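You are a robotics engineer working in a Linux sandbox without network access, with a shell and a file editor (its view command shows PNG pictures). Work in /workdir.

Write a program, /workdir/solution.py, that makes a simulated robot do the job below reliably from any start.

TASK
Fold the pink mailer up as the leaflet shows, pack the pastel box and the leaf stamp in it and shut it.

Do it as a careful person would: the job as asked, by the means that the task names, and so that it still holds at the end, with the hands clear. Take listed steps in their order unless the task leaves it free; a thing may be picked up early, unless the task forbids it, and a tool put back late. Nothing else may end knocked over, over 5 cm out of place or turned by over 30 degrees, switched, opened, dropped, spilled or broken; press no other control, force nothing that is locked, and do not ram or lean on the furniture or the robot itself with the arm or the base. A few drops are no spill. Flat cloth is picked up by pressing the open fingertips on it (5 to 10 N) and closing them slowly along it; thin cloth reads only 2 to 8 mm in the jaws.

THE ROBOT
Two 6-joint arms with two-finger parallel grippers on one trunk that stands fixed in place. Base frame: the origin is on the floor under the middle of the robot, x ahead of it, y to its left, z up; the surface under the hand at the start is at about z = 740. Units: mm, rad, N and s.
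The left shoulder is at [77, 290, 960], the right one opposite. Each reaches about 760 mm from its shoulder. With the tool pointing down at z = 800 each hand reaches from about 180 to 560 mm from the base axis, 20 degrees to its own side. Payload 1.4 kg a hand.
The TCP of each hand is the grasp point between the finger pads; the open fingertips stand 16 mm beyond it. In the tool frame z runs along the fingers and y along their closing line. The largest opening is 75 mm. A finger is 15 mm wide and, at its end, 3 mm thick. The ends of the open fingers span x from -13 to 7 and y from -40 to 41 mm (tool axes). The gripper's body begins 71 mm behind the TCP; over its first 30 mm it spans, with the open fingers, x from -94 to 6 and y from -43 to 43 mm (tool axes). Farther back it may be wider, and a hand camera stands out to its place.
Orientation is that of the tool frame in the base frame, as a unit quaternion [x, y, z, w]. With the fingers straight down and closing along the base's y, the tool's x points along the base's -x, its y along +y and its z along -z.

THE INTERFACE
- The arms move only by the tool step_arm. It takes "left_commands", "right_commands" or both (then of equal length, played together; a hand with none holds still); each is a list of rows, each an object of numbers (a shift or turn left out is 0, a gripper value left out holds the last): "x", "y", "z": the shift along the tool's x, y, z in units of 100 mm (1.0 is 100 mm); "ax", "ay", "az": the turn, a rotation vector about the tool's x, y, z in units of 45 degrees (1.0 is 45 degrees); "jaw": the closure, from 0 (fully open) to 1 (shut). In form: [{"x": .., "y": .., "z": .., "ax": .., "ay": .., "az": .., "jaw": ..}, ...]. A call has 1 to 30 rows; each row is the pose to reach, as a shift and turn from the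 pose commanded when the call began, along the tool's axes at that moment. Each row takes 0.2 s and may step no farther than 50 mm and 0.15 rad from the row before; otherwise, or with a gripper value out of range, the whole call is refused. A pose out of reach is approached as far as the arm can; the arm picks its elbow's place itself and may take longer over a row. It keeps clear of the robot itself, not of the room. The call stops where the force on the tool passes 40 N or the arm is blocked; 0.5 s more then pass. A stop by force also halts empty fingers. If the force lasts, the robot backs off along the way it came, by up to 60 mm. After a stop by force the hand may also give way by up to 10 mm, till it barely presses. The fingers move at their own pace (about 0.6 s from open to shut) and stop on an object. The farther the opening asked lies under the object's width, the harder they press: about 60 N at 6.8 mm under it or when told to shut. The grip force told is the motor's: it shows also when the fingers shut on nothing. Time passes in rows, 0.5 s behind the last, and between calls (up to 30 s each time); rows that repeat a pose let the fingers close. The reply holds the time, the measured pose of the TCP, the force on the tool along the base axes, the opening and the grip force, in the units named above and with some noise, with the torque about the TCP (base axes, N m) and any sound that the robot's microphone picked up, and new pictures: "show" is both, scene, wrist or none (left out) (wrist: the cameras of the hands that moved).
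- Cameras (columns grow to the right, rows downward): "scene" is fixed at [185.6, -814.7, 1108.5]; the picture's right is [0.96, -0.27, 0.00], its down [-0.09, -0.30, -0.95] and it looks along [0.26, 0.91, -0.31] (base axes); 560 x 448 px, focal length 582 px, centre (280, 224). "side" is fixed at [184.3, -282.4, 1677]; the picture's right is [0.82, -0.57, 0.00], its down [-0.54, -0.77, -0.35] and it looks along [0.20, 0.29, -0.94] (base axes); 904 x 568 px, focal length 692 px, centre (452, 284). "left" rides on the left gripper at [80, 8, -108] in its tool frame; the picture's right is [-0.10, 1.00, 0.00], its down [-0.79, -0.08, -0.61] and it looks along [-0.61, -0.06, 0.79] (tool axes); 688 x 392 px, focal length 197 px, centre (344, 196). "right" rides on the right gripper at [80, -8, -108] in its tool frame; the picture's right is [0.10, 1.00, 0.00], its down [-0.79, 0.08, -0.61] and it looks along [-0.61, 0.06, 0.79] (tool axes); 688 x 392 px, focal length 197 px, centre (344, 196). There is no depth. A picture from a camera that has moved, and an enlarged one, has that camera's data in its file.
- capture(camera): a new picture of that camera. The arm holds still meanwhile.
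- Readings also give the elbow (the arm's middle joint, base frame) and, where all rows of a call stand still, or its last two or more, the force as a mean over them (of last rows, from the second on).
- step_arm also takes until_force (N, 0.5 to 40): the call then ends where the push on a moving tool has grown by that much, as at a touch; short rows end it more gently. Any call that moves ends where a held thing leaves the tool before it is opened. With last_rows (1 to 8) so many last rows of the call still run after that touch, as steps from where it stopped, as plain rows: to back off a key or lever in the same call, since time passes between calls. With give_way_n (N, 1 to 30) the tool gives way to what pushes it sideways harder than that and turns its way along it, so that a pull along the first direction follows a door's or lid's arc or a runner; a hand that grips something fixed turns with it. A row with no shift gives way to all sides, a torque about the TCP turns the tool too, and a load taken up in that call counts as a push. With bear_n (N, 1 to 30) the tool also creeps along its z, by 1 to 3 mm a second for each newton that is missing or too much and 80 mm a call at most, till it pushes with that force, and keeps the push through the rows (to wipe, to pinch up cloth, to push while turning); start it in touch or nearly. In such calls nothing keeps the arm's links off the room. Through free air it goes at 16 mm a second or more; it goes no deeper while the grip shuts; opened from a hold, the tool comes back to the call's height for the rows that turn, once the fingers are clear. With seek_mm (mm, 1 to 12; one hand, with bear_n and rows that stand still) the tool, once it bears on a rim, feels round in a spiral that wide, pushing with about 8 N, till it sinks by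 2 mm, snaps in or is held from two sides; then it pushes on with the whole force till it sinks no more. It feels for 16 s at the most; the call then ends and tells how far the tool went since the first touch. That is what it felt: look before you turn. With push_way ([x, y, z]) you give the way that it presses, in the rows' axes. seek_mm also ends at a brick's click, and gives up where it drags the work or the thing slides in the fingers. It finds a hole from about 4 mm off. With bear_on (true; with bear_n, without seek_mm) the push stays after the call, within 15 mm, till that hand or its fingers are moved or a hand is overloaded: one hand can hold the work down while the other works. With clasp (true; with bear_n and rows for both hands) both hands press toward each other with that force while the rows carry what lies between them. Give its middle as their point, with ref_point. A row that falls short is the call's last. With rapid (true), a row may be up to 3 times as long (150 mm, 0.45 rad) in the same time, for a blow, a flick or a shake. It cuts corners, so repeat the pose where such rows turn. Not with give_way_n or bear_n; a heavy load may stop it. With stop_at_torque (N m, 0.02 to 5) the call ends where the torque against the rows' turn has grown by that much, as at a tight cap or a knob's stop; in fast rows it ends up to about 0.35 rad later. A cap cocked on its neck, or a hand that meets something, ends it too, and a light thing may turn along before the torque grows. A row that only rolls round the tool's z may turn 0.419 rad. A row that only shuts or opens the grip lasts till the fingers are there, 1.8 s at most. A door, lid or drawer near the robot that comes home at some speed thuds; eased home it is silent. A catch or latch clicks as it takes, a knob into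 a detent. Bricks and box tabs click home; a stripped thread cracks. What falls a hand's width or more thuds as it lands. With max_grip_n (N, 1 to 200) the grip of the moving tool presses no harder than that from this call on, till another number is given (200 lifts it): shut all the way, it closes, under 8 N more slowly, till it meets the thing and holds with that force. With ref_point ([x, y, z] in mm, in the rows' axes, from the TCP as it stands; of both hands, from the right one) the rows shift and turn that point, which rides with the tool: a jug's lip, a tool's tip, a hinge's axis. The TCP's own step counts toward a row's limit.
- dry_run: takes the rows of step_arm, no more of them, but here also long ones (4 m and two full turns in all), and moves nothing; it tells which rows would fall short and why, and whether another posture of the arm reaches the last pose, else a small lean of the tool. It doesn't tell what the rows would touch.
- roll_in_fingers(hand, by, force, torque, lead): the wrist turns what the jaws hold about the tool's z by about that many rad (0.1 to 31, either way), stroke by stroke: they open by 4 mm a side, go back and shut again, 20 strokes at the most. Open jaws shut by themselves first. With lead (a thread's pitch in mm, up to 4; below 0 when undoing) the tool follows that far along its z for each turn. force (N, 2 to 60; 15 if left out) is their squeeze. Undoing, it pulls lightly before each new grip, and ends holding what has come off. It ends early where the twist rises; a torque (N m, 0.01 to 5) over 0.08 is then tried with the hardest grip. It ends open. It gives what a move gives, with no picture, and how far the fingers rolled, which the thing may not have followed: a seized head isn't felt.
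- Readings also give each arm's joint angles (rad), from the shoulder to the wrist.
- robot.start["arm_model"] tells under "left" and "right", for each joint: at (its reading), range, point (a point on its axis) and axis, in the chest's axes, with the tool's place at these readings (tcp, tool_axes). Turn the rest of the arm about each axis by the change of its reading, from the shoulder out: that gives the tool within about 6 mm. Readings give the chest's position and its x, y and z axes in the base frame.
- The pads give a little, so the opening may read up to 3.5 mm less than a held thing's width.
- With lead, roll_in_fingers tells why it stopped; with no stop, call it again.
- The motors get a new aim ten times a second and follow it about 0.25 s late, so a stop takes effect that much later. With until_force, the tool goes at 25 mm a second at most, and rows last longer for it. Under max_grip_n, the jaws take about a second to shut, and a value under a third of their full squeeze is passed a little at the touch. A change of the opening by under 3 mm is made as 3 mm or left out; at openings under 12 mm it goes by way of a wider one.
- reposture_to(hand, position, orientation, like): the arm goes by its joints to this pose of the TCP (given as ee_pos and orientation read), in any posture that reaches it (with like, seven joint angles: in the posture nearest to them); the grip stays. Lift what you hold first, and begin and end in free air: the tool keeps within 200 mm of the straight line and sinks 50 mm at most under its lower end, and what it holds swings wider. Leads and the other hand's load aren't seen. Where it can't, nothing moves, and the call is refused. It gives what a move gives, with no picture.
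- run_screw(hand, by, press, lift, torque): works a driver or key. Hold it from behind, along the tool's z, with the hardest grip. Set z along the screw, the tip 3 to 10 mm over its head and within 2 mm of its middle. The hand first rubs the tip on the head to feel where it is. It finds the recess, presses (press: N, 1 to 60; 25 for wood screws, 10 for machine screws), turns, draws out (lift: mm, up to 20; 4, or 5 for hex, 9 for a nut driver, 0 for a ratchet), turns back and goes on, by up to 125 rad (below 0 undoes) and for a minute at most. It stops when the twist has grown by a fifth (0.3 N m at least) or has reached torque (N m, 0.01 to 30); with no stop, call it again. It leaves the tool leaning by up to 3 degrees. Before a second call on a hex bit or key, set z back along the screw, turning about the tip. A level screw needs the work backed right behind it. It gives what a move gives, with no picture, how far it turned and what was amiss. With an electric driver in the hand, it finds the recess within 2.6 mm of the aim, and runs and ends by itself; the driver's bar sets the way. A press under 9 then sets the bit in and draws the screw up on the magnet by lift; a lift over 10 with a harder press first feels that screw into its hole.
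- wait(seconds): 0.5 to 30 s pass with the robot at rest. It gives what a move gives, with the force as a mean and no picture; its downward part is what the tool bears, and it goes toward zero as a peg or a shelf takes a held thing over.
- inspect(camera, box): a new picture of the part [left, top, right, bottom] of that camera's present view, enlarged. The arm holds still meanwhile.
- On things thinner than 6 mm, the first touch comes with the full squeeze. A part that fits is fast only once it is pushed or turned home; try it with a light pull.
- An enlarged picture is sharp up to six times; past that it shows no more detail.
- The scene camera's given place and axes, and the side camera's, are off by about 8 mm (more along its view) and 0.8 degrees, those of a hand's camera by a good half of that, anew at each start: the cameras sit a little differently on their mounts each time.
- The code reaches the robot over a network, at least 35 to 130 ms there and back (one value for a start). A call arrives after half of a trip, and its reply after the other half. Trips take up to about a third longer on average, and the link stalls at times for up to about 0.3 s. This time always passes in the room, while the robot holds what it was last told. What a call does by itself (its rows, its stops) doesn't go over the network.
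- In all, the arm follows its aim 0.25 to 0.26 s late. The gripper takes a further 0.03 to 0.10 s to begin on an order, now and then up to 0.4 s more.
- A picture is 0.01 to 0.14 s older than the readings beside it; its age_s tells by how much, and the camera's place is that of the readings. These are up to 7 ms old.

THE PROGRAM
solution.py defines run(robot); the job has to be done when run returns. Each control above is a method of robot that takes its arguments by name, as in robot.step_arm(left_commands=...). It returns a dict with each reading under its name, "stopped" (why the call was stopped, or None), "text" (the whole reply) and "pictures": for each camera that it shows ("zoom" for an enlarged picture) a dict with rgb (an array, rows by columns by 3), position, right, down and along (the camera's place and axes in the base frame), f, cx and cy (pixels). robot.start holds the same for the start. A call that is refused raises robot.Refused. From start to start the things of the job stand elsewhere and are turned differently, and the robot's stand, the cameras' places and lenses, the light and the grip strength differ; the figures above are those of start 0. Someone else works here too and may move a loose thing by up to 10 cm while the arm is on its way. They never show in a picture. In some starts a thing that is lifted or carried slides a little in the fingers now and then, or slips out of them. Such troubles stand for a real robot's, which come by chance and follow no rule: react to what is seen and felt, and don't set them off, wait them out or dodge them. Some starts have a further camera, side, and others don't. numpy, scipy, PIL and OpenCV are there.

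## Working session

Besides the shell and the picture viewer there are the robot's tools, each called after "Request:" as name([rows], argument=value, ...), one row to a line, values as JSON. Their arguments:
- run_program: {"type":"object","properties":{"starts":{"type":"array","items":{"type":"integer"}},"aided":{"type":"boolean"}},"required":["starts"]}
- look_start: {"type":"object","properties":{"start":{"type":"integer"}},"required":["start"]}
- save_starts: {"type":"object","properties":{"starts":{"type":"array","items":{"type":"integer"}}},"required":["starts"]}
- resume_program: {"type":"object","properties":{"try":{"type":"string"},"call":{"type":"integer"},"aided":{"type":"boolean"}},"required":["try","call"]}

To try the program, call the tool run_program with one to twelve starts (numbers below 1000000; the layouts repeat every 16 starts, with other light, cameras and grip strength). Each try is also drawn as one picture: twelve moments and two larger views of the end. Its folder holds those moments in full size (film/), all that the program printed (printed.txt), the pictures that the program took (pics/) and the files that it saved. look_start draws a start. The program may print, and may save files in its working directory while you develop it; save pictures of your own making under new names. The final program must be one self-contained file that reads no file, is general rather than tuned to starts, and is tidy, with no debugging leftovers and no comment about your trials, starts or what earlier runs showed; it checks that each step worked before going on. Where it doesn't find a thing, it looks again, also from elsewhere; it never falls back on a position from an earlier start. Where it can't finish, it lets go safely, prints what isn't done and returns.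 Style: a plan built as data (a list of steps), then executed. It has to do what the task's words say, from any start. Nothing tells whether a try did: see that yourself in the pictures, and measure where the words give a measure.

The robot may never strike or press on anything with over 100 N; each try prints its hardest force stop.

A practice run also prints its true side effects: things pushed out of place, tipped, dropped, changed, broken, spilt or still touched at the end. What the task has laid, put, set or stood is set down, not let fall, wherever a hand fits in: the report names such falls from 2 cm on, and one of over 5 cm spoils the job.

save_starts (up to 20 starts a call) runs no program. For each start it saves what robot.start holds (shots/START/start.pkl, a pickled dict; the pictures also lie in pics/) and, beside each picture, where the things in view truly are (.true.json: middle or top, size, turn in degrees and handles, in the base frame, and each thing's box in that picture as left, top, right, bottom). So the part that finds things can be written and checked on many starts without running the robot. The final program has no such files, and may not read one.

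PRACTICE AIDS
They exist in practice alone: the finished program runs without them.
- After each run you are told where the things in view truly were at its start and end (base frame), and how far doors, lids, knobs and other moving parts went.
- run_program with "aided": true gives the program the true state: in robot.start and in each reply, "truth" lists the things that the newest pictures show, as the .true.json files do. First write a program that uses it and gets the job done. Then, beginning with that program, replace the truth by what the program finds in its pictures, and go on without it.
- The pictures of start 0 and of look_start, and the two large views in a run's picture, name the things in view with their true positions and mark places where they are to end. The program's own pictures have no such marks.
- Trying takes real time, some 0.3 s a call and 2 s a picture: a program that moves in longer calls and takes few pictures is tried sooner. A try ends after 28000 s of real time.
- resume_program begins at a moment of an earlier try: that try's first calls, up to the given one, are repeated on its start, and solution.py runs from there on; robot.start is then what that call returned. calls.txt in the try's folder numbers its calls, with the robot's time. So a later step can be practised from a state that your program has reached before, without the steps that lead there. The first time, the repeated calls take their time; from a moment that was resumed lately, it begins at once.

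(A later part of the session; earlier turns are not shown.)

```bash
cd /workdir && cat dev/h_job.py dev/i_carry.py
```

```text
# ----------------------------------------------------------------------------------------------
# The job's state, and looking
# ----------------------------------------------------------------------------------------------
class Job:
    """The robot, and what it has seen and heard of its work so far."""

    def __init__(self, robot):
        self.rig = Rig(robot)
        self.arms = self.rig.arms
        self.casts = {name: colour_cast(data["rgb"]) for name, data in robot.start["pictures"].items()}
        self.scene = None       # the scene camera's true place and axes
        self.box = None
        self.table = None       # map of the free table top
        self.things = {}
        self.faces = {}         # by thing: the print on its top
        self.latched = set()    # the side walls whose tabs have clicked
        self.way_back = {}      # by hand: how to put down what it carries, or to get out of the mailer

    def go(self, name, *aims, **options):
        return self.rig.move({name: list(aims)}, **options)

    def picture(self, camera):
        """A new picture, with the camera's calibrated pose."""
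        picture = Picture(self.rig.call("capture", camera=camera)["pictures"][camera], self.casts[camera], camera)
        if camera in self.arms:
            arm, (place, axes) = self.arms[camera], LENS[camera]
            arm.q = inverse(arm.side, picture.p - picture.R @ axes.T @ place, picture.R @ axes.T)
            picture.joints = arm.q, arm.way.copy()
            picture.p, picture.R = arm.lens_at(*picture.joints, arm.errors)
        elif self.scene:
            picture.p, picture.R = self.scene
        return picture

    def check(self, name, within, otherwise):
        """Make sure that a hand has got to its aim."""
        if np.linalg.norm(self.rig.miss(name)) > within:
            raise Trouble(otherwise)

    def glance(self, name, states):
        """Which of some folds the mailer has, as a hand sees it from where it is."""
        picture = self.picture(name)
        return min(states, key=lambda folds: mismatch([picture], self.box.folded(folds)))

    def let_go(self, name):
        """End a hand's push and its squeeze."""
        arm = self.arms[name]
        if arm.aim.shut:
            self.go(name, Aim(push=ZERO, finger=0), Aim(gap=min(arm.width + 22, 75), shut=False),
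                    hold=2, speed=10, max_grip_n=200)
        elif arm.aim.push.any():
            self.go(name, Aim(push=ZERO, finger=0), Aim(arm.aim.middle() - 8 * unit(arm.aim.push)), speed=10)

    def in_turn(self, names):
        """The order in which hands move off: a working one, one that holds, one that stands aside."""
        return sorted(names, key=lambda n: (self.arms[n].aim.p[2] > TABLE + 230, np.linalg.norm(self.arms[n].aim.push)))

    def park(self, *names, shift=ZERO):
        """Draw the hands out along their fingers and bring them to where they see the mailer."""
        x, y = np.clip(self.box.pose[:2], (340, -60), (460, 60)) if self.box else (380, 0)
        for name in self.in_turn(names or SIDE):
            s, arm = SIDE[name], self.arms[name]
            place, R = vec(x - 25, y + s * 200, TABLE + 130) + shift * (1, s, 1), attitude(0, 8, -s * 25)
            if np.linalg.norm(arm.aim.p - place) < 20 and np.allclose(arm.aim.R, R, atol=0.05):
                continue
            self.let_go(name)
            p, back = arm.aim.middle(), -arm.aim.R[:, 2]
            clear = p + back * np.clip((TABLE + 100 - p[2]) / max(back[2], 0.3), 0, 140)
            self.go(name, Aim(clear, finger=0), Aim(place + (clear - place) * (0, 0, 0.5)), Aim(place, R, 0.0),
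                    max_grip_n=200)

    def recover(self):
        """After a step was cut short: put down what the hands carry, and draw them clear."""
        for name in self.in_turn(SIDE):
            for _ in range(3):
                self.rig.anchor(name)
                path = self.way_back.pop(name, None)
                with suppress(Trouble):
                    if path and (self.arms[name].width > 30 or not self.arms[name].aim.shut):
                        self.go(name, *path, speed=15)
                    self.park(name)
                    break
            self.rig.anchor(name)

    def look(self, expected=None, choices=()):
        """Find how the mailer stands and is folded now, if need be from other places."""
        choices = [[*options, {name: self.box.folds[name] for name in options[0]}] for options in choices]
        for reach, shift in ((25, ZERO), (120, ZERO), (120, vec(-30, 40, 70)), (160, vec(20, -30, 130))):
            self.park(shift=shift)
            pictures = [self.picture(camera) for camera in (*SIDE, *["scene"] * bool(self.scene))]
            box = fit_mailer(pictures, self.box.folded(expected or {}), choices, reach)
            if box:
                self.box = box
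                return
        raise Trouble("the mailer is not to be made out")


# ----------------------------------------------------------------------------------------------
# Calibration
# ----------------------------------------------------------------------------------------------
# Looks at the flat blank for the left hand (mirrored for the right one):
# fingertips ahead of, beside and above the blank's middle; roll, tilt ahead, tilt inwards.
SURVEY = [(60, 90, 150, 0, 0, 0), (20, 30, 110, -45, 20, 10), (-10, -10, 130, -90, 5, 25),
          (-20, 60, 70, -100, -10, 5), (30, 20, 120, -125, 15, 10), (90, 30, 80, -20, 25, 30),
          (100, 90, 140, 35, 15, 10), (60, 130, 70, 10, -10, 20), (0, 70, 190, -60, 0, 30)]


def stand_aside(job, *names):
    job.rig.move({n: Aim(vec(300, SIDE[n] * 330, 980), attitude(-SIDE[n] * 30, 15), 0.0, ZERO, 0, False)
                  for n in names}, speed=40)


def survey(job, name, pose):
    """A hand's pictures of the blank from many sides. Learns the joints' friction on the way."""
    arm, s, pictures, lags = job.arms[name], SIDE[name], [], []
    for ahead, beside, above, roll, forth, inwards in SURVEY:
        R = attitude(s * roll, forth, -s * inwards)
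        p = vec(max(pose[0] + ahead, 300), s * max(s * pose[1] + beside, -90), TABLE + above)
        while arm.room(p, R) < 0.08:
            p += 0.1 * (vec(330, s * 170, p[2]) - p)
            R = R @ rot(0.05 * rotvec(R.T @ attitude(-s * 40, 10, -s * 10)))
        job.go(name, Aim(p, R), speed=40)
        pictures.append(job.picture(name))
        lags.append((arm.way.copy(), arm.lag()))
    arm.learn_friction(*map(np.array, zip(*lags)))
    stand_aside(job, name)
    return pictures


def touch_blank(job, name, box):
    """Where the hand's camera sees its fingertips, and a picture taken as they rest on the card."""
    arm, s = job.arms[name], SIDE[name]
    R = attitude(-s * 45, 8, -s * 8)
    spot = max((box.at(u, s * v, 0) for u in (-25, 0, 25, 80) for v in (0, 40, 110)),
               key=lambda p: min(arm.room(p, R), 0.3, (p[0] - 220) / 200) - 0.001 * np.linalg.norm(p - box.origin))
    job.go(name, Aim(spot + 90 * UP, R), Aim(spot + 25 * UP))
    data = job.rig.call("inspect", camera=name, box=[290, 150, 400, 215])["pictures"]["zoom"]
    ray = fingertip_ray(Picture(data, job.casts[name], name), name)
    job.go(name, Aim(spot - 9 * UP), speed=6)
    picture = job.picture(name)
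    job.go(name, Aim(spot + 90 * UP))
    stand_aside(job, name)
    return ray, picture


def calibrate(job):
    """Learn where the hands and the cameras truly are, from the known outline of the flat blank."""
    job.scene = job.box = job.table = None
    for name in SIDE:
        job.rig.anchor(name)
    stand_aside(job, *SIDE)
    pose, share = find_blank([job.picture(camera) for camera in (*SIDE, "scene")])
    if share < 0.2:
        raise Trouble("no flat mailer is in sight")

    def views_of(pictures):
        seen = [(p, camera_on_blank(p, pose)) for p in pictures]
        return [(p.camera, *p.joints, *view) for p, view in seen if view]

    pictures = [p for name in SIDE for p in survey(job, name, pose)]
    views = views_of(pictures)
    if min(sum(view[0] == name for view in views) for name in SIDE) < 5:
        raise Trouble("too few clear views of the flat mailer")
    pose = fit_arms(job.arms, pose, views, {}, [])[0]
    touched = {name: touch_blank(job, name, Mailer(pose)) for name in SIDE}
    pose, misfit = fit_arms(job.arms, pose, views + views_of([p for _, p in touched.values()]),
                            {name: ray for name, (ray, _) in touched.items() if ray is not None},
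                            [(name, *p.joints) for name, (_, p) in touched.items()])
    scene = camera_on_blank(job.picture("scene"), pose)
    job.box = Mailer(pose)
    job.look()
    if np.percentile(misfit, 85) > 2.5 or np.abs(job.box.pose - pose).max() > 4:
        raise Trouble("the views of the flat mailer disagree")
    origin, axes = placed(pose)
    job.scene = scene and (origin + axes @ scene[0], axes @ scene[1])
    for p in pictures:
        p.p, p.R = job.arms[p.camera].lens_at(*p.joints, job.arms[p.camera].errors)
    job.things = {name: find_thing(name, pictures[::2]) for name in SIZES}
    job.table = free_table(pictures, [(OUTLINE, pose)] + [(t.outline, t.pose) for t in job.things.values() if t])


def calibrated(job):
    return job.table is not None


# ----------------------------------------------------------------------------------------------
# Making room, and packing
# ----------------------------------------------------------------------------------------------
STRIPS_ROOM = rectangle(110, 610)       # the hands come down to the table here to lift the side strips
PACKING_TILTS = (15, 22)                # so tilted, the hand fits in between the mailer's wings


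def workplaces(job):
    """Where the mailer should stand now and later: square before the robot, on the table, and clear
    of what stands behind it. The less of it lies flat, the less room it needs."""
    x, y = (MAP_CORNER[k] + MAP_STEP * np.arange(MAP_SIZE[k]) for k in (0, 1))
    free = x[job.table[:, np.abs(y) < 90].mean(1) > 0.9]
    near, far = free.min(), free[np.argmax(np.r_[np.diff(free) > 3 * MAP_STEP, True])]
    places = [vec(max(min(best, far - behind), near + before), 0, 0)
              for best, before, behind in ((365, 126, 282), (343, 56, 282), (398, 60, 186), (358, 60, 186))]
    if places[0][0] < 346:
        places[0] = vec(far - 276, -60, -30)       # askew, so that a hand fits in between it and the deck
    folds = job.box.folds
    return places[3 if len(job.latched) == 2 else 2 if folds["back"] > 70 else 1 if folds["front"] > 45 else 0:]


def room_needed(job, spare=0):
    """The cells that the mailer and the hands that fold it will pass over."""
    if job.box.folds["back"] > 70:
        return footprint([(STRIPS_ROOM, job.box.pose), (rectangle(230, 270), job.box.pose)], spare)
    stops = [job.box.pose] + workplaces(job)[:-1]
    poses = [a + t * (b - a) for a, b in zip(stops, stops[1:]) for t in np.linspace(0, 1, 8)]
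    return footprint([(OUTLINE, pose) for pose in poses] + [(STRIPS_ROOM, stops[-1])], 10 + spare)


def grip_axes(turn, tilt):
    """Tool axes that close across a thing's width, with the flared side tilted up."""
    return attitude(turn) @ ry(-tilt * DEG)


def grip_point(thing):
    return thing.foot + (thing.height - 8) * UP


def hand_gap(points, p, R):
    """About how far the open hand stays from the nearest of some points."""
    local = (points - p) @ R
    x, y, z = local.T
    flare, half = (np.interp(-z, (0, 30, 48, 62, 125), column) for column in ((5, 32, 54, 94, 94), (40, 47, 54, 59, 45)))
    return min(np.max([-flare - x, x - 6, np.abs(y) - half, z], 0).min(),
               (np.linalg.norm(local[:, None] - BULGES[-2:, :3], axis=-1) - (30, 58)).min())


def best_grip(job, thing, goal, tilts):
    """The hand, and its axes at the thing and at its goal, that leave the joints the most room
    and stay clear of the mailer."""
    card = job.box.lay(PANEL_EDGES, CARD / 2)[0]

    def ease(name, a, b, tilt):
        poses = [(grip_point(thing) + t * (goal.foot - thing.foot), grip_axes(a + t * (b - a), tilt)) for t in (0, 0.5, 1)]
        room = min(job.arms[name].room(p + rise * UP, R) for p, R in poses[::2] for rise in (0, 80))
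        gap = min(hand_gap(card, p + rise * UP, R) for p, R in poses for rise in (8, 50))
        return (min(room, 0.3) + 0.02 * min(gap, 12) - 0.003 * abs(tilt - 10) - 0.0003 * abs(a - b)
                + 0.0005 * SIDE[name] * thing.pose[1])

    def turns(name, t):
        return [a for a in (t.pose[2] % 180 + k * 180 for k in (-1, 0)) if -150 < a * SIDE[name] < 65]
    name, a, b, tilt = max(((name, a, b, tilt) for name in SIDE for a in turns(name, thing)
                            for b in turns(name, goal) for tilt in tilts), key=lambda grip: ease(*grip))
    return name, grip_axes(a, tilt), grip_axes(b, tilt)


def search_for(job, what):
    """Look for a thing all over the table."""
    for shift in (vec(-10, 90, 110), vec(-10, -60, 130), vec(60, 170, 70)):
        job.park(shift=shift)
        thing = find_thing(what, [job.picture(camera) for camera in (*SIDE, *["scene"] * bool(job.scene))])
        if thing and (np.abs(job.box.local(thing.foot)[:2]) > (70, 105)).any():
            job.park()
            return thing
    raise Trouble(f"the {what} is not in sight")


def hover_over(job, what, goal_for, tilts):
    """Bring a hand over a thing and see just where it lies. Gives the thing, its goal and the grip."""
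    for _ in range(4):
        last = job.things[what] or search_for(job, what)
        name, R, _ = best_grip(job, last, goal_for(last), tilts)
        job.go(name, Aim(job.arms[name].aim.p + 15 * UP, R, 75), Aim(grip_point(last) + 125 * UP),
               Aim(grip_point(last) + 60 * UP))
        picture = job.picture(name)
        thing = job.things[what] = find_thing(what, [picture], last.foot, 110)
        if thing and np.linalg.norm(thing.foot - last.foot) < 20:
            job.faces[what], goal = top_view(picture, thing), goal_for(thing)
            grip = best_grip(job, thing, goal, tilts)
            if grip[0] == name and np.linalg.norm(rotvec(R.T @ grip[1])) < 0.6:
                return thing, goal, grip
        job.park(name)
    raise Trouble(f"the {what} is not to be made out")


def carry(job, thing, goal, grip, via):
    """Take a thing up, carry its foot through the given points, and set it down at its goal."""
    name, R_from, R_to = grip
    arm, start, end = job.arms[name], grip_point(thing), grip_point(goal)
    job.go(name, Aim(start + 25 * UP, R_from))
    job.rig.settle(name)
    job.go(name, Aim(start, gap=thing.width + 13), speed=8)
    if job.rig.miss(name)[2] > 5:
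        raise Trouble(f"a finger came down on the {thing.name}")
    job.go(name, Aim(gap=thing.width, shut=True), hold=6, max_grip_n=25)
    path = [Aim(start + 10 * UP, R_from)] + [Aim(p + start - thing.foot, R_to) for p in via]
    for k, aim in enumerate(path + [Aim(end + 4 * UP)]):
        if k == len(path):
            job.rig.settle(name)
            held = find_by_print(job.picture(name), Thing(thing.name, goal.pose, via[-1][2]), job.faces[thing.name])
            if held and np.linalg.norm(held.foot - via[-1]) > 22:
                raise Trouble(f"the {thing.name} has slid in the fingers")
        job.way_back[name] = path[:k][::-1] + [Aim(start, R_from)]
        job.go(name, aim, speed=22 if 0 < k < len(path) else 10)
        if abs(arm.width - thing.width) > 6:
            raise Trouble(f"the {thing.name} is not in the fingers")
    if job.rig.miss(name)[2] > 12:
        raise Trouble(f"something is in the way of the {thing.name}")
    job.go(name, Aim(end, push=-2 * UP), speed=4, hold=1)
    job.way_back.clear()
    job.go(name, Aim(gap=thing.width + 5, shut=False), Aim(), Aim(push=ZERO), Aim(end + 20 * UP),
           speed=8, max_grip_n=200)
    job.go(name, Aim(path[-1].p + 20 * UP, gap=20), speed=15)
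    job.things[thing.name] = goal


def parking_place(job, thing):
    """The nearest free and handy place outside the room that the folding needs."""
    others = [(t.outline, t.pose) for t in job.things.values() if t and t.name != thing.name]
    taken = room_needed(job, 8) | footprint(others, 20) | ~job.table
    places = []
    for turn, size in ((0, (thing.length + 24, 95)), (90, (95, thing.length + 24))):
        blocked = cv2.dilate(np.uint8(taken), np.ones(np.int32(np.divide(size, MAP_STEP)) // 2 * 2 + 1))
        for p in (MAP_CORNER + MAP_STEP * np.argwhere(blocked == 0)):
            stretch = np.linalg.norm(np.abs(p) - (60, 300))
            if p[0] > 270 and p[1] * thing.pose[1] > 0 and stretch < 520:
                places.append((np.linalg.norm(p - thing.pose[:2]) + 4 * max(stretch - 440, 0) + 0.2 * turn, *p, turn))
    arm = job.arms["left" if thing.pose[1] > 0 else "right"]
    for _, *pose in sorted(places):
        goal = Thing(thing.name, pose)
        if arm.room(grip_point(goal), grip_axes(-arm.side * pose[2], PACKING_TILTS[-1])) > 0.08:
            return goal
    raise Trouble(f"there is no place for the {thing.name} to wait")


def in_the_way(job, thing):
    return (room_needed(job) & footprint([(thing.outline, thing.pose)])).any()


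def make_room(job):
    """See where the things to be packed lie, and move those that are in the way of the folding."""
    def goal_for(thing):
        return parking_place(job, thing) if in_the_way(job, thing) else thing
    for what in SIZES:
        if not job.things[what] or in_the_way(job, job.things[what]):
            for _ in range(3):
                thing, goal, grip = hover_over(job, what, goal_for, (2, 10, 18, 26))
                if goal is thing:
                    break
                carry(job, thing, goal, grip, [goal.foot + 10 * UP])
            job.park()


def has_room(job):
    return all(thing and not in_the_way(job, thing) for thing in job.things.values())


def packing_place(box, what, beside=0):
    """The things are stacked in the middle of the mailer, the larger one first."""
    under = sum(size[2] for size in list(SIZES.values())[:list(SIZES).index(what)])
    return Thing(what, (*box.at(0, beside, 0)[:2], box.pose[2] + 90), TABLE + CARD + under)


def pack(job, what):
    """While one hand holds the mailer, the other brings a thing over its front corner, in between
    the wings, and sets it down. One that lies badly in there is only set right."""
    b, thing, goal = job.box, job.things[what], packing_place(job.box, what)

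    def beside(thing):
        return Thing(what, (*b.at(-45, math.copysign(200, b.local(thing.foot)[1]), 0)[:2], goal.pose[2]))
    inside = thing and thing.z > TABLE
    if inside:
        grip = best_grip(job, thing, goal, PACKING_TILTS)
    else:
        thing, stop, grip = hover_over(job, what, beside, PACKING_TILTS)
    name, s = grip[0], SIDE[grip[0]]
    doorway = [Aim(b.at(-45, s * 150, 125)), Aim(b.at(-45, 0, 115))]
    hold_rim(job, OTHER[name])
    if inside:
        job.go(name, Aim(R=grip[2], gap=thing.width + 13), *doorway, Aim(grip_point(thing) + 80 * UP))
        via = [goal.foot + 8 * UP]
    else:
        rise = stop if abs(b.local(thing.foot)[1]) > 130 else thing
        via = [rise.foot + 12 * UP, rise.foot + 80 * UP, b.at(-40, s * 15, 80), b.at(0, s * 8, 78)]
    carry(job, thing, packing_place(b, what, s * 8), grip, via)
    job.go(name, *doorway[::-1])


def packed(job, what):
    """Look into the mailer: does the thing lie there, clear of where the wings and the tuck go?"""
    b, last = job.box, job.things[what]
    if what not in job.faces:
        return False
    job.go("left", Aim(b.at(-40, 190, 140), b.turned(-90, 0, -15), 20), Aim(b.at(-30, 0, 115)))
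    thing = find_by_print(job.picture("left"), packing_place(b, what), job.faces[what])
    job.go("left", Aim(b.at(-40, 170, 135)))
    job.park()
    job.things[what] = thing or (last if last and last.z == TABLE else None)
    if not thing:
        return False
    u, v, _ = b.local(thing.edges()[0]).T
    return u.min() > -44 and u.max() < 54 and np.abs(v).max() < 71
```

```bash
cd /workdir && cat dev/j_fold.py
```

```text
# ----------------------------------------------------------------------------------------------
# Holding and moving the mailer
# ----------------------------------------------------------------------------------------------
FRONT, BACK, TUCK = -51.6, 51.6, 212.2      # the creases, along u on the flat blank
INNER, STRIP_END, RIM_HEIGHT = 156.1, 215.7, 66.5
TUCKED = 65         # the lid stays down this far only with its tuck flap behind the front wall


def hold_strip(job, name):
    """Press the mailer down by its flat side strip."""
    b, s = job.box, SIDE[name]
    job.go(name, Aim(b.at(-5, s * 160, 80), b.turned(s * 90, 0, -s * 22), 68), Aim(b.at(-5, s * 141, 20)),
           Aim(b.at(-5, s * 141, 6)), Aim(push=-22 * UP), speed=25)


def hold_floor(job, name):
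    """Press the mailer down from inside."""
    b, s = job.box, SIDE[name]
    job.go(name, Aim(b.at(-25, s * 190, 120), b.turned(-s * 90, 14, -s * 27), 22), Aim(b.at(-16, s * 48, 100)),
           Aim(b.at(2, s * 33, 20)), Aim(b.at(5, s * 33, 8)), Aim(push=-16 * UP), speed=25)
    job.check(name, 20, "the hand does not get into the mailer")


def hold_rim(job, name):
    """Press the mailer down with the back of a finger laid on a finished side wall."""
    b, s = job.box, SIDE[name]
    top = b.at(12, s * 82.5, RIM_HEIGHT + 2)
    job.go(name, Aim(top + b.way(0, s * 60, 30), b.turned(0, 0, -s * 70), 0), Aim(top + 9 * UP), speed=20)
    job.go(name, Aim(top, push=-4 * UP), Aim(), Aim(push=-15 * UP), speed=5)
    job.check(name, 18, "the hand has missed the side wall")


def grip_front(job, name, beside=44, height=42, tilt=42, push=0):
    """Take the front wall by its faces; the outer finger stands it up if it leans outwards."""
    b, s = job.box, SIDE[name]
    R, p = b.turned(-s * 90, 0, -s * tilt), b.at(FRONT, s * beside, height)
    lean = max(61 * math.cos(b.folds["front"] * DEG), 0)
    wide = p - b.way(lean / 2, 0, 0)
    over = wide - R[:, 2] * (80 - height) / -R[2, 2]
    job.go(name, Aim(over + b.way(-10, s * 60, 25), R, 26 + lean), Aim(over), Aim(wide), speed=25)
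    job.go(name, Aim(p, gap=26), Aim(gap=CARD, shut=True), Aim(), Aim(), Aim(push=-push * UP),
           speed=8, hold=2, max_grip_n=40)
    if not 1 < job.arms[name].width < 7:
        raise Trouble("the front wall is not in the fingers")
    return job.arms[name].aim


def stands_right(job, within=(10, 15, 5)):
    return (np.abs(job.box.pose - workplaces(job)[0]) < within).all()


def slide_blank(job):
    """Slide the flat blank to its workplace under a fingertip of each hand."""
    start, goal = job.box.pose, workplaces(job)[0]
    boxes = [Mailer(start + t * (goal - start)) for t in np.linspace(0, 1, 6)]
    tracks = {}
    for name, s in SIDE.items():
        R = attitude(-s * 80, 0, -s * 20)

        def ease(spot):
            points = [b.at(spot[0], s * spot[1], CARD) for b in boxes]
            return min(min(job.arms[name].room(p, R), 0.2, (p[0] - 205) / 200) for p in points) - 2e-4 * abs(spot[0])
        u, v = max([(0, 119), (30, 119), (-30, 119), (0, 185), (82, 108), (-82, 108), (160, 100)], key=ease)
        tracks[name] = [b.at(u, s * v, CARD + tip_depth(R)) for b in boxes]
        job.go(name, Aim(tracks[name][0] + 90 * UP, R, 0), Aim(tracks[name][0] + 8 * UP))
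    job.rig.move({n: [Aim(track[0]), Aim(push=-5 * UP)] for n, track in tracks.items()}, speed=5)
    job.rig.move({n: [Aim(p, push=3.6 * unit(p - q) - 5 * UP) for q, p in zip(track, track[1:])]
                  for n, track in tracks.items()}, speed=8, hold=2)
    job.rig.move({n: [Aim(push=ZERO), Aim(track[-1] + 30 * UP)] for n, track in tracks.items()}, speed=10)
    job.box = boxes[-1]


def drag_mailer(job):
    """Draw the mailer to its workplace by the front wall."""
    b = job.box
    held = grip_front(job, "left", height=42 if b.folds["left front ear"] > 30 else 25)
    goal = workplaces(job)[0] - (24 * math.cos(b.folds["front"] * DEG), 0, 0)     # the wall will spring back
    boxes = [Mailer(b.pose + t * (goal - b.pose), b.folds) for t in (0.33, 0.67, 1)]
    job.go("left", *[Aim(m.at(*b.local(held.p)), m.axes @ b.axes.T @ held.R) for m in boxes], speed=10, hold=2)
    job.box = boxes[-1]


# ----------------------------------------------------------------------------------------------
# Folding. Card springs back, so each crease is folded well beyond its angle and held there.
# ----------------------------------------------------------------------------------------------
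def pushing(box, panel, u, v, under, R, force):
    """Shut fingertips `under` mm off a panel's outer face, pushing it the way it folds."""
    return Aim(box.at(u, v, -under, panel), R, 0.0, box.way(0, 0, force, panel), 0)


def swung(aim, point, axis, angle, share=1.0):
    """An aim swung round an axis through a point; the tool turns by a share of that angle."""
    return Aim(point + rot(axis * angle * DEG) @ (aim.p - point), rot(axis * share * angle * DEG) @ aim.R)


def raise_front(job):
    """One finger pins the floor behind the crease, the other takes the wall's edge, and the hand
    leans over. Each round leaves the wall higher, till the jaws close on its faces."""
    b = job.box
    name = "right" if b.pose[2] < -15 else "left"
    arm, s, pin = job.arms[name], SIDE[name], b.at(FRONT + 8, 48, CARD)

    def leaning(angle):
        return b.axes @ ry(angle * DEG) @ attitude(-s * 90, 0, -s * 0.8 * max(angle, 0))
    stand_aside(job, OTHER[name])
    job.go(name, Aim(pin + 90 * UP, leaning(0), 75, finger=s), Aim(pin + 6 * UP))
    for _ in range(5):
        job.rig.settle(name)
        job.go(name, Aim(pin, leaning(-4.5)), Aim(push=-13 * UP), speed=5)
        job.go(name, Aim(gap=69, shut=True), hold=6, max_grip_n=7)
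        job.go(name, Aim(push=-17 * UP), Aim(pin, leaning(20), arm.width), speed=5, max_grip_n=11)
        upright = arm.width < 22
        job.go(name, Aim(pin, leaning(35 if upright else 42), arm.width), speed=5, max_grip_n=40 if upright else 11)
        job.rig.wait(4)
        if arm.width < 12:
            job.go(name, Aim(push=-4 * UP), Aim(pin + 4 * UP, leaning(0), CARD, ZERO), speed=8)
            break
        job.go(name, Aim(gap=min(arm.width + 30, 75), shut=False), Aim(gap=75, push=ZERO), Aim(), speed=8, max_grip_n=15)
        job.go(name, Aim(pin + b.way(2, 0, 5), leaning(0)), speed=8, max_grip_n=200)


def raise_back(job):
    """Pin the back wall down and swing the floor up by the front wall, which creases the back one."""
    b, axis = job.box, job.box.way(0, 1, 0)
    held = grip_front(job, "left", beside=50, height=8, tilt=35)
    job.go("right", Aim(b.at(85, -70, 70), b.turned(90, -5, 36), 0), Aim(b.at(76, -50, 11), b.turned(90, -17, 36)),
           Aim(b.at(74, -50, 6), push=-16 * UP), speed=25)

    def lifted(*angles):
        return [swung(held, b.at(BACK, 0, CARD / 2), axis, a, 0.12) for a in angles]
    job.go("left", *lifted(15, 30, 45, 60, 75, 90, 105), speed=10)
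    job.rig.wait(7)
    job.go("left", *lifted(90, 75, 62), speed=10)
    job.go("right", Aim(push=ZERO), Aim(b.at(100, -110, 70), b.turned(70, 0, 45)),
           Aim(b.at(90, -220, 120), b.turned(0, 8, 55)))
    job.go("left", *lifted(45, 30, 15, 0), Aim(push=-8 * UP), speed=10)
    job.go("left", *[swung(held, b.at(FRONT, 0, CARD / 2), axis, a) for a in (20, 35, 44)], speed=6, hold=12)
    job.go("left", swung(held, b.at(FRONT, 0, CARD / 2), axis, -20), speed=8)


def set_back(job):
    """Reach under the lid, and push the back wall over as far as its ears let it go."""
    b = job.box
    table = table_of((45, 70, 85, 100, 112, 122, 145), (155, 155, 150, 115, 70, 46, 44), (22, 12, 7, 6, 6, 5, 3),
                     (8, 0, -5, -5, 0, 0, 0), (66, 62, 58, 52, 46, 42, 30), (0.5, 1, 1.2, 1.6, 2.5, 4, 4))

    def at(angle, share=1.0, out=0):
        along, under, ahead, tilt, force = table(angle)
        return pushing(b.folded({"back": angle}), "back", BACK + along, -45 - out, under,
                       b.turned(0, ahead, tilt), force * share)

    def low(angle, force, out=0):
        return pushing(b.folded({"back": angle}), "back", BACK + 46, -45 - out, 6, b.turned(0, -5, 45), force)
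    first = min(b.folds["back"], 45)
    hold_strip(job, "left")
    job.go("right", at(first, 0, 125), at(first, 0), speed=20)
    job.go("right", *[at(angle) for angle in (58, 70, 85, 100, 112, 122, 132)], speed=10)
    job.go("right", Aim(at(145).p, at(145).R, push=b.way(-4, 0, -13)), speed=4)
    job.rig.wait(9)
    job.go("right", at(135), at(122, 0.6), low(100, 1), low(85, 0), low(68, 0), low(68, 0, 130), speed=14)


def set_front(job):
    """Push the front wall over as far as its ears let it go."""
    b = job.box
    table = table_of((40, 90, 120, 145), (6, 3, 3, 3), (12, 10, 16, 20), (0, 3, 4, 4))

    def at(angle, share=1.0):
        under, ahead, force = table(angle)
        return pushing(b.folded({"front": angle}), "front", FRONT - 44, -50, under,
                       b.turned(90, ahead, 18), force * share)
    first = at(min(b.folds["front"] - 15, 40), 0)
    hold_strip(job, "left")
    job.go("right", Aim(first.p + b.way(-10, -30, 80), first.R), first, speed=25)
    job.go("right", *[at(angle) for angle in (60, 75, 90, 110, 130)], speed=8)
    job.go("right", Aim(at(145).p, at(145).R, push=b.way(6, 0, -17)), speed=4)
    job.rig.wait(9)
    job.go("right", at(135), at(120, 0.6), at(100, 0.2), at(85, 0), at(65, 0), speed=14)


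def fold_ears(job, name):
    """Sweep the two ears of one side round, nearly flat against their walls."""
    b, s = job.box, SIDE[name]
    angles = (-25, 15, 55, 90, 125, 155)
    tables = {"back": table_of(angles, (10, 10, 15, 45, 65, 78), (-8, -6, 12, 20, 20, 25), (42, 42, 46, 40, 32, 24)),
              "front": table_of(angles, (60, 60, 60, 60, 70, 78), (28, 26, 18, 10, 0, -8), (15, 20, 30, 33, 28, 22))}
    hold_strip(job, OTHER[name])
    for wall, u in (("back", BACK + 13), ("front", FRONT - 13)):
        ear = f"{name} {wall} ear"

        def at(angle, force=1.3):
            roll, ahead, tilt = tables[wall](angle)
            return pushing(b.folded({ear: angle}), ear, u, s * 123, 5, b.turned(s * roll, ahead, -s * tilt), force)
        if b.folds[ear] < 75:
            first, last = at(min(b.folds[ear], 0) - 20, 0), at(75, 0)
            job.go(name, Aim(first.p + b.way(-15, s * 65, 50), first.R, 0), Aim(first.p + b.way(0, s * 35, 5)), first)
            job.go(name, *[at(angle) for angle in (-10, 15, 35, 55, 75, 90, 110, 125, 140, 155)], speed=8, hold=12)
            job.go(name, at(125, 0), at(100, 0), last, Aim(last.p + b.way(0, s * 70, 60)), speed=14)


def square_walls(job):
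    """Push the front and back walls upright again, so that the ears lie low enough to be covered."""
    b = job.box

    def front(angle, force):
        return pushing(b.folded({"front": angle}), "front", FRONT - 45, 65, 4, b.turned(70, 8, -25), force)

    def back(angle, force, out=0):
        return pushing(b.folded({"back": angle}), "back", BACK + 50, 55 + out, 6, b.turned(0, -5, -45), force)
    hold_strip(job, "right")
    job.go("left", Aim(back(60, 0, 120).p + 40 * UP, back(60, 0).R), back(60, 0, 70), back(60, 0), speed=20)
    job.go("left", back(78, 1), back(94, 4), speed=6, hold=10)
    job.go("left", back(80, 0), back(62, 0), back(62, 0, 80), Aim(b.at(0, 190, 100)), speed=20)
    first = front(50, 0)
    job.go("left", Aim(first.p + b.way(0, 90, 50), first.R), Aim(first.p + b.way(0, 40, 0)), first, speed=20)
    job.go("left", front(75, 1), front(94, 4), speed=6, hold=10)
    job.go("left", front(80, 0), first, Aim(first.p + b.way(0, 110, 50)), speed=20)


def lift_strip(job, name):
    """Raise a flat side strip by the friction of one pad on its edge, so that it stays off the table."""
    b, s, outer, wall = job.box, SIDE[name], name + " outer wall", name + " inner wall"
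    R = b.turned(0, 6, -s * 12)

    def edge(angle, out=0, force=4):
        m = b.folded({outer: angle, name + " wall top": 0, wall: 0})
        return Aim(m.at(-24, s * (STRIP_END + out), 1, wall), push=m.way(0, -s * force, min(angle / 5, 1), wall))
    p = edge(0, 10).p
    job.go(name, Aim(p + 80 * UP, R, 60, finger=s))
    for down, inwards in ((3, 6), (2, 8), (5, 9), (3, 10)):
        job.go(name, Aim(p + 10 * UP))
        job.go(name, Aim(p - UP, push=-(down + 1) * UP), speed=5)
        job.go(name, Aim(edge(0).p - UP, push=edge(0, 0, inwards).push - down * UP), speed=3, hold=2)
        job.go(name, *[edge(angle) for angle in (5, 15, 28, 42)], speed=5, hold=12)
        job.go(name, edge(25, 0, 1), edge(15, 20, 0), speed=10)
        if job.glance(name, between(outer, 0, 24, 2))[outer] > 7:
            return
    raise Trouble("the side strip stays on the table")


def rolling(box, name, outer, rolled, u, along, under, R, force):
    """Fingertips on a side strip whose inner wall is rolled by that angle from its outer wall."""
    top = np.interp(rolled, (0, 30, 60, 90, 120, 160, 180), (0, 15, 42, 65, 78, 79, 75))
    m = box.folded({name + " outer wall": outer, name + " wall top": top, name + " inner wall": rolled - top})
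    return pushing(m, name + " inner wall", u, SIDE[name] * (INNER + along), under, R, force)


def bend_strip(job, name):
    """Reach under a raised side strip, stand its outer wall up and bend its inner wall level."""
    def at(outer, rolled, along, tilt, force=1.0, under=2.5):
        return rolling(job.box, name, outer, rolled, -16, along, under, job.box.turned(0, 20, -SIDE[name] * tilt), force)
    first = at(0, 0, 85, 52, 0, -8)
    job.go(name, Aim(first.p + 20 * UP, first.R, 0, ZERO, 0), first, at(0, 0, 48, 52, 0, -8), speed=10)
    job.go(name, at(25, 10, 45, 52), at(50, 15, 42, 50), at(75, 15, 36, 45), at(89, 25, 30, 45, 1.5),
           at(89, 58, 25, 42, 2.5), at(90, 88, 22, 40, 4), speed=8)
    job.check(name, 15, "the fingers have missed the side strip")


def clasp_strip(job, name):
    """Stand a bent strip that has sprung back up again, with one finger outside it and one on top."""
    b, s, wall = job.box, SIDE[name], name + " outer wall"
    R = b.turned(0, 22, -s * 39)

    def outside(angle, force, under=1):
        m = b.folded({wall: angle})
        return Aim(m.at(-16, s * 116, -under, wall), R, 75, m.way(0, 0, force, wall), s)
    first = outside(b.folds[wall], 0, 9)
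    job.go(name, replace(first, p=first.p - 60 * R[:, 2]), first, speed=15)
    job.go(name, *[outside(angle, 4) for angle in np.linspace(b.folds[wall], 90, 4)], speed=4)
    job.go(name, Aim(gap=55), Aim(gap=45), Aim(gap=36, push=b.way(0, -s, -4)), speed=3, hold=2)


def roll_wall(job, name, rolled):
    """The far hand takes the inner wall over and rolls it down, against the near hand outside."""
    b, s, far = job.box, SIDE[name], OTHER[name]

    def at(angle, along=48, force=2.4, u=-6):
        return rolling(b, name, 90, angle, u, along, 2.5, b.turned(s * 8, 32, s * 30), force)
    first = at(rolled - 17, 50, 0, -10)
    job.go(far, Aim(push=ZERO), Aim(job.arms[far].aim.p + b.way(-15, -s * 9, 55)),
           Aim(b.at(-22, -s * 40, 100), first.R, 0), Aim(first.p + 15 * UP))
    job.go(far, first, at(rolled, 49, 2, -10), speed=5)
    job.go(name, Aim(push=ZERO, finger=0), Aim(b.at(-14, s * 64, 76)),
           Aim(b.at(-14, s * 100, 78), b.turned(0, 20, -s * 48), 0), Aim(b.at(-10, s * 100, 50)),
           Aim(b.at(-8, s * 92, 45), push=b.way(0, -s * 1.5, 0)), speed=8)
    job.check(name, 11, "the side wall has sprung back")
    job.way_back[far] = [Aim(gap=0, finger=0), Aim(b.at(-22, s * 12, 50)), Aim(b.at(-25, -s * 40, 100))]
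    job.go(far, at(max(rolled, 122)), at(140), *[replace(at(angle, 46), gap=22, finger=s) for angle in (145, 156)],
           speed=6)


def seat_wall(job, name):
    """The far hand stands one finger on the floor and opens, which pushes the inner wall home against
    the near hand. That one then presses the wall's top till the tab clicks into its slot."""
    b, s, far = job.box, SIDE[name], OTHER[name]
    top, foot, clicks = b.at(-32, s * 77, RIM_HEIGHT), b.at(1, s * 43, 5.5), job.rig.clicks

    def spread(gap):
        job.go(far, *[Aim(foot, gap=g) for g in np.arange(gap, job.arms[far].aim.gap, -3.5)[::-1] for _ in range(2)],
               speed=3, hold=1, max_grip_n=36)

    def squeeze(force, down):
        job.rig.move({far: Aim(push=b.way(0, s * force, -down)), name: Aim(push=b.way(0, -s * force, 0))}, speed=4)
    job.go(far, Aim(foot + 3 * UP, finger=-s), Aim(foot, push=b.way(0, s, -6)), Aim(push=-16 * UP), speed=4, hold=1)
    job.go(name, Aim(b.at(-6, s * 92, 28)), speed=6)
    squeeze(11, 16)
    spread(50)
    squeeze(0, 19)
    job.go(name, Aim(b.at(-12, s * 101, 50)), Aim(b.at(-24, s * 100, 75)),
           Aim(top + 7 * UP, b.turned(0, 11, -s * 58)), speed=10)
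    for gap, beside in ((55, 0), (60, 3), (None, -2)):
        job.go(name, Aim(top + b.way(0, s * beside, 0), push=-4 * UP), Aim(push=-25 * UP), speed=3, hold=2)
        job.go(far, Aim(gap=job.arms[far].width - 7), speed=3, hold=5, max_grip_n=3)
        if job.rig.clicks > clicks or not gap:
            break
        job.go(name, Aim(push=ZERO), Aim(top + 8 * UP), speed=10)
        spread(gap)
    job.go(far, Aim(foot, gap=12), Aim(push=ZERO), *job.way_back.pop(far), speed=15, max_grip_n=200)


def fold_side(job, name):
    clicks = job.rig.clicks
    outer, top, inner = (job.box.folds[f"{name} {part}"] for part in ("outer wall", "wall top", "inner wall"))
    sprung = outer < 78 and top + inner > 55
    try:
        if outer < 78:
            hold_floor(job, OTHER[name])
            if outer < 11:
                lift_strip(job, name)
            (clasp_strip if sprung else bend_strip)(job, name)
        roll_wall(job, name, 132 if sprung else 105)
        seat_wall(job, name)
    finally:
        if job.rig.clicks > clicks:
            job.latched.add(name)


def fold_wing(job, name):
    """Sweep a wing round, nearly flat against the lid, which gives way a little meanwhile."""
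    b, s, wing = job.box, SIDE[name], name + " wing"
    table = table_of((-25, 15, 55, 90, 125, 170), (0, 6, 8, 4, -1, -4), (117, 117, 118, 117, 116, 115),
                     (8, 6, 4, 4, 4, 4), (28, 28, 28, 30, 40, 58), (18, 20, 22, 25, 34, 42), (66, 63, 60, 56, 48, 36))

    def at(angle, force=2.3):
        give, v, under, roll, ahead, tilt = table(angle)
        m = b.folded({wing: angle, "lid": b.folds["lid"] + give * min(force, 1)})
        return pushing(m, wing, 152, s * v, under, b.turned(s * roll, ahead, -s * tilt), force)
    grip_front(job, OTHER[name], push=8)
    first, last = at(-25, 0), at(75, 0)
    job.go(name, Aim(first.p + b.way(0, s * 70, 30), first.R, 0), first)
    job.go(name, *[at(angle) for angle in (-5, 15, 35, 55, 75, 90, 110, 125, 140, 155, 168)], speed=8, hold=14)
    job.go(name, at(140, 0), at(120, 0), at(100, 0), last, Aim(last.p + b.way(0, s * 70, 30)), speed=14)


def fold_tuck(job):
    """Take the tuck flap by its faces and curl it over, swinging the lid back to make room."""
    b, slant = job.box, 40 * DEG

    def at(lid, tuck, along=24):
        m = b.folded({"lid": lid, "tuck": tuck})
        z, y = m.way(-math.cos(slant), math.sin(slant), 0, "tuck"), m.way(0, 0, 1, "tuck")
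        return Aim(m.at(TUCK + along, -10, CARD / 2, "tuck"), np.c_[np.cross(y, z), y, z])
    grip_front(job, "left", push=8)
    now = b.folds["lid"], b.folds["tuck"]
    job.go("right", Aim(b.at(20, -170, 240), at(*now).R, 44), at(*now, 75), at(*now))
    job.go("right", Aim(gap=CARD, shut=True), hold=4, max_grip_n=40)
    if not 1 < job.arms["right"].width < 7:
        raise Trouble("the tuck flap is not in the fingers")
    curl = [(-13, 17), (-25, 35), (-35, 52), (-45, 70), (-53, 87), (-60, 105), (-63, 122), (-65, 140)]
    job.go("right", *[at(lid, tuck) for lid, tuck in curl if tuck > now[1]], speed=10)
    job.rig.wait(4)
    job.go("right", at(-58, 118), at(-45, 95), at(-30, 80), at(-15, 75), speed=12)
    job.go("right", Aim(gap=36, shut=False), Aim(), at(-15, 75, 85), Aim(b.at(-40, -160, 200), b.turned(-20, 15, 30)),
           speed=25, max_grip_n=200)


def shut_lid(job):
    """One finger brings the lid down; the other bends the tuck flap in behind the front wall."""
    b, v = job.box, 35

    def axes(angle):
        return b.axes @ ry(-angle * DEG) @ attitude(90, 0, 12)

    def behind(lid, angle, back, force=1.6, gap=75, v=v):
        m, under = b.folded({"lid": lid}), 0.5 + max(0, back * math.sin((angle - lid) * DEG))
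        return Aim(m.at(TUCK - back, v, -under, "lid"), axes(angle), gap, m.way(0, 0, force, "lid"), -1)

    def pinch(lid, tuck, back, down):
        m = b.folded({"lid": lid, "tuck": tuck})
        p = m.at(TUCK - back, v, -0.5, "lid")
        span = (p - m.at(TUCK + down, v, -0.5, "tuck")) @ b.axes
        push = m.way(0, 0, 2.3, "lid") + m.way(0, 0, np.clip((tuck - b.folds["tuck"]) / 3, 0, 4), "tuck")
        return Aim(p, axes(math.degrees(math.atan2(span[2], span[0]))), np.linalg.norm(span), push, -1)
    hold_rim(job, "left")
    lid = b.folds["lid"]
    first = behind(lid - 5, 16, 22, 0, v=-v) if lid < TUCKED else behind(lid - 8, 15, 24, 0, 55)
    job.go("right", Aim(first.p + b.way(0, -110, 62), first.R, first.gap, finger=-1), Aim(first.p + 62 * UP), speed=25)
    job.go("right", first, speed=12)
    if lid < TUCKED:
        job.go("right", *[behind(lid, angle, 22, v=across) for lid, angle, across in
                          np.linspace((lid, 16, -v), (15, 8, v), 4)[1:]], speed=8)
        job.go("right", behind(30, 4, 20), behind(47, -2, 18), pinch(47, b.folds["tuck"] - 4, 20, 34), speed=6, hold=2)
        job.go("right", pinch(47, 95, 22, 31), pinch(47, 110, 23, 30), pinch(47, 122, 24, 30), speed=4, hold=1)
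        job.go("right", pinch(58, 118, 24, 30), pinch(66, 112, 24, 29), pinch(72, 107, 24, 28), speed=4, hold=1)
    job.go("right", behind(73, 25, 24, 3, 50), behind(82, 15, 24, 4, 55), behind(90, 8, 24, 6, 55), speed=4, hold=3)
    job.go("right", Aim(push=ZERO), Aim(b.at(-26, v, 110)), Aim(b.at(-40, -150, 130)), speed=20)


def is_shut(job):
    """Seen from low at the side, a lid that is ajar stands out against the table."""
    b = job.box
    if b.folds["lid"] < TUCKED:
        return False
    job.go("left", Aim(b.at(-25, 150, 70), b.turned(0, 0, -62)))
    picture = job.picture("left")
    job.park()
    shut, ajar = (picture.cover(b.folded({"lid": lid, "tuck": 179 - lid})) > 0 for lid in (88, 80))
    return picture.pink[ajar & ~shut].mean() < 0.3
```

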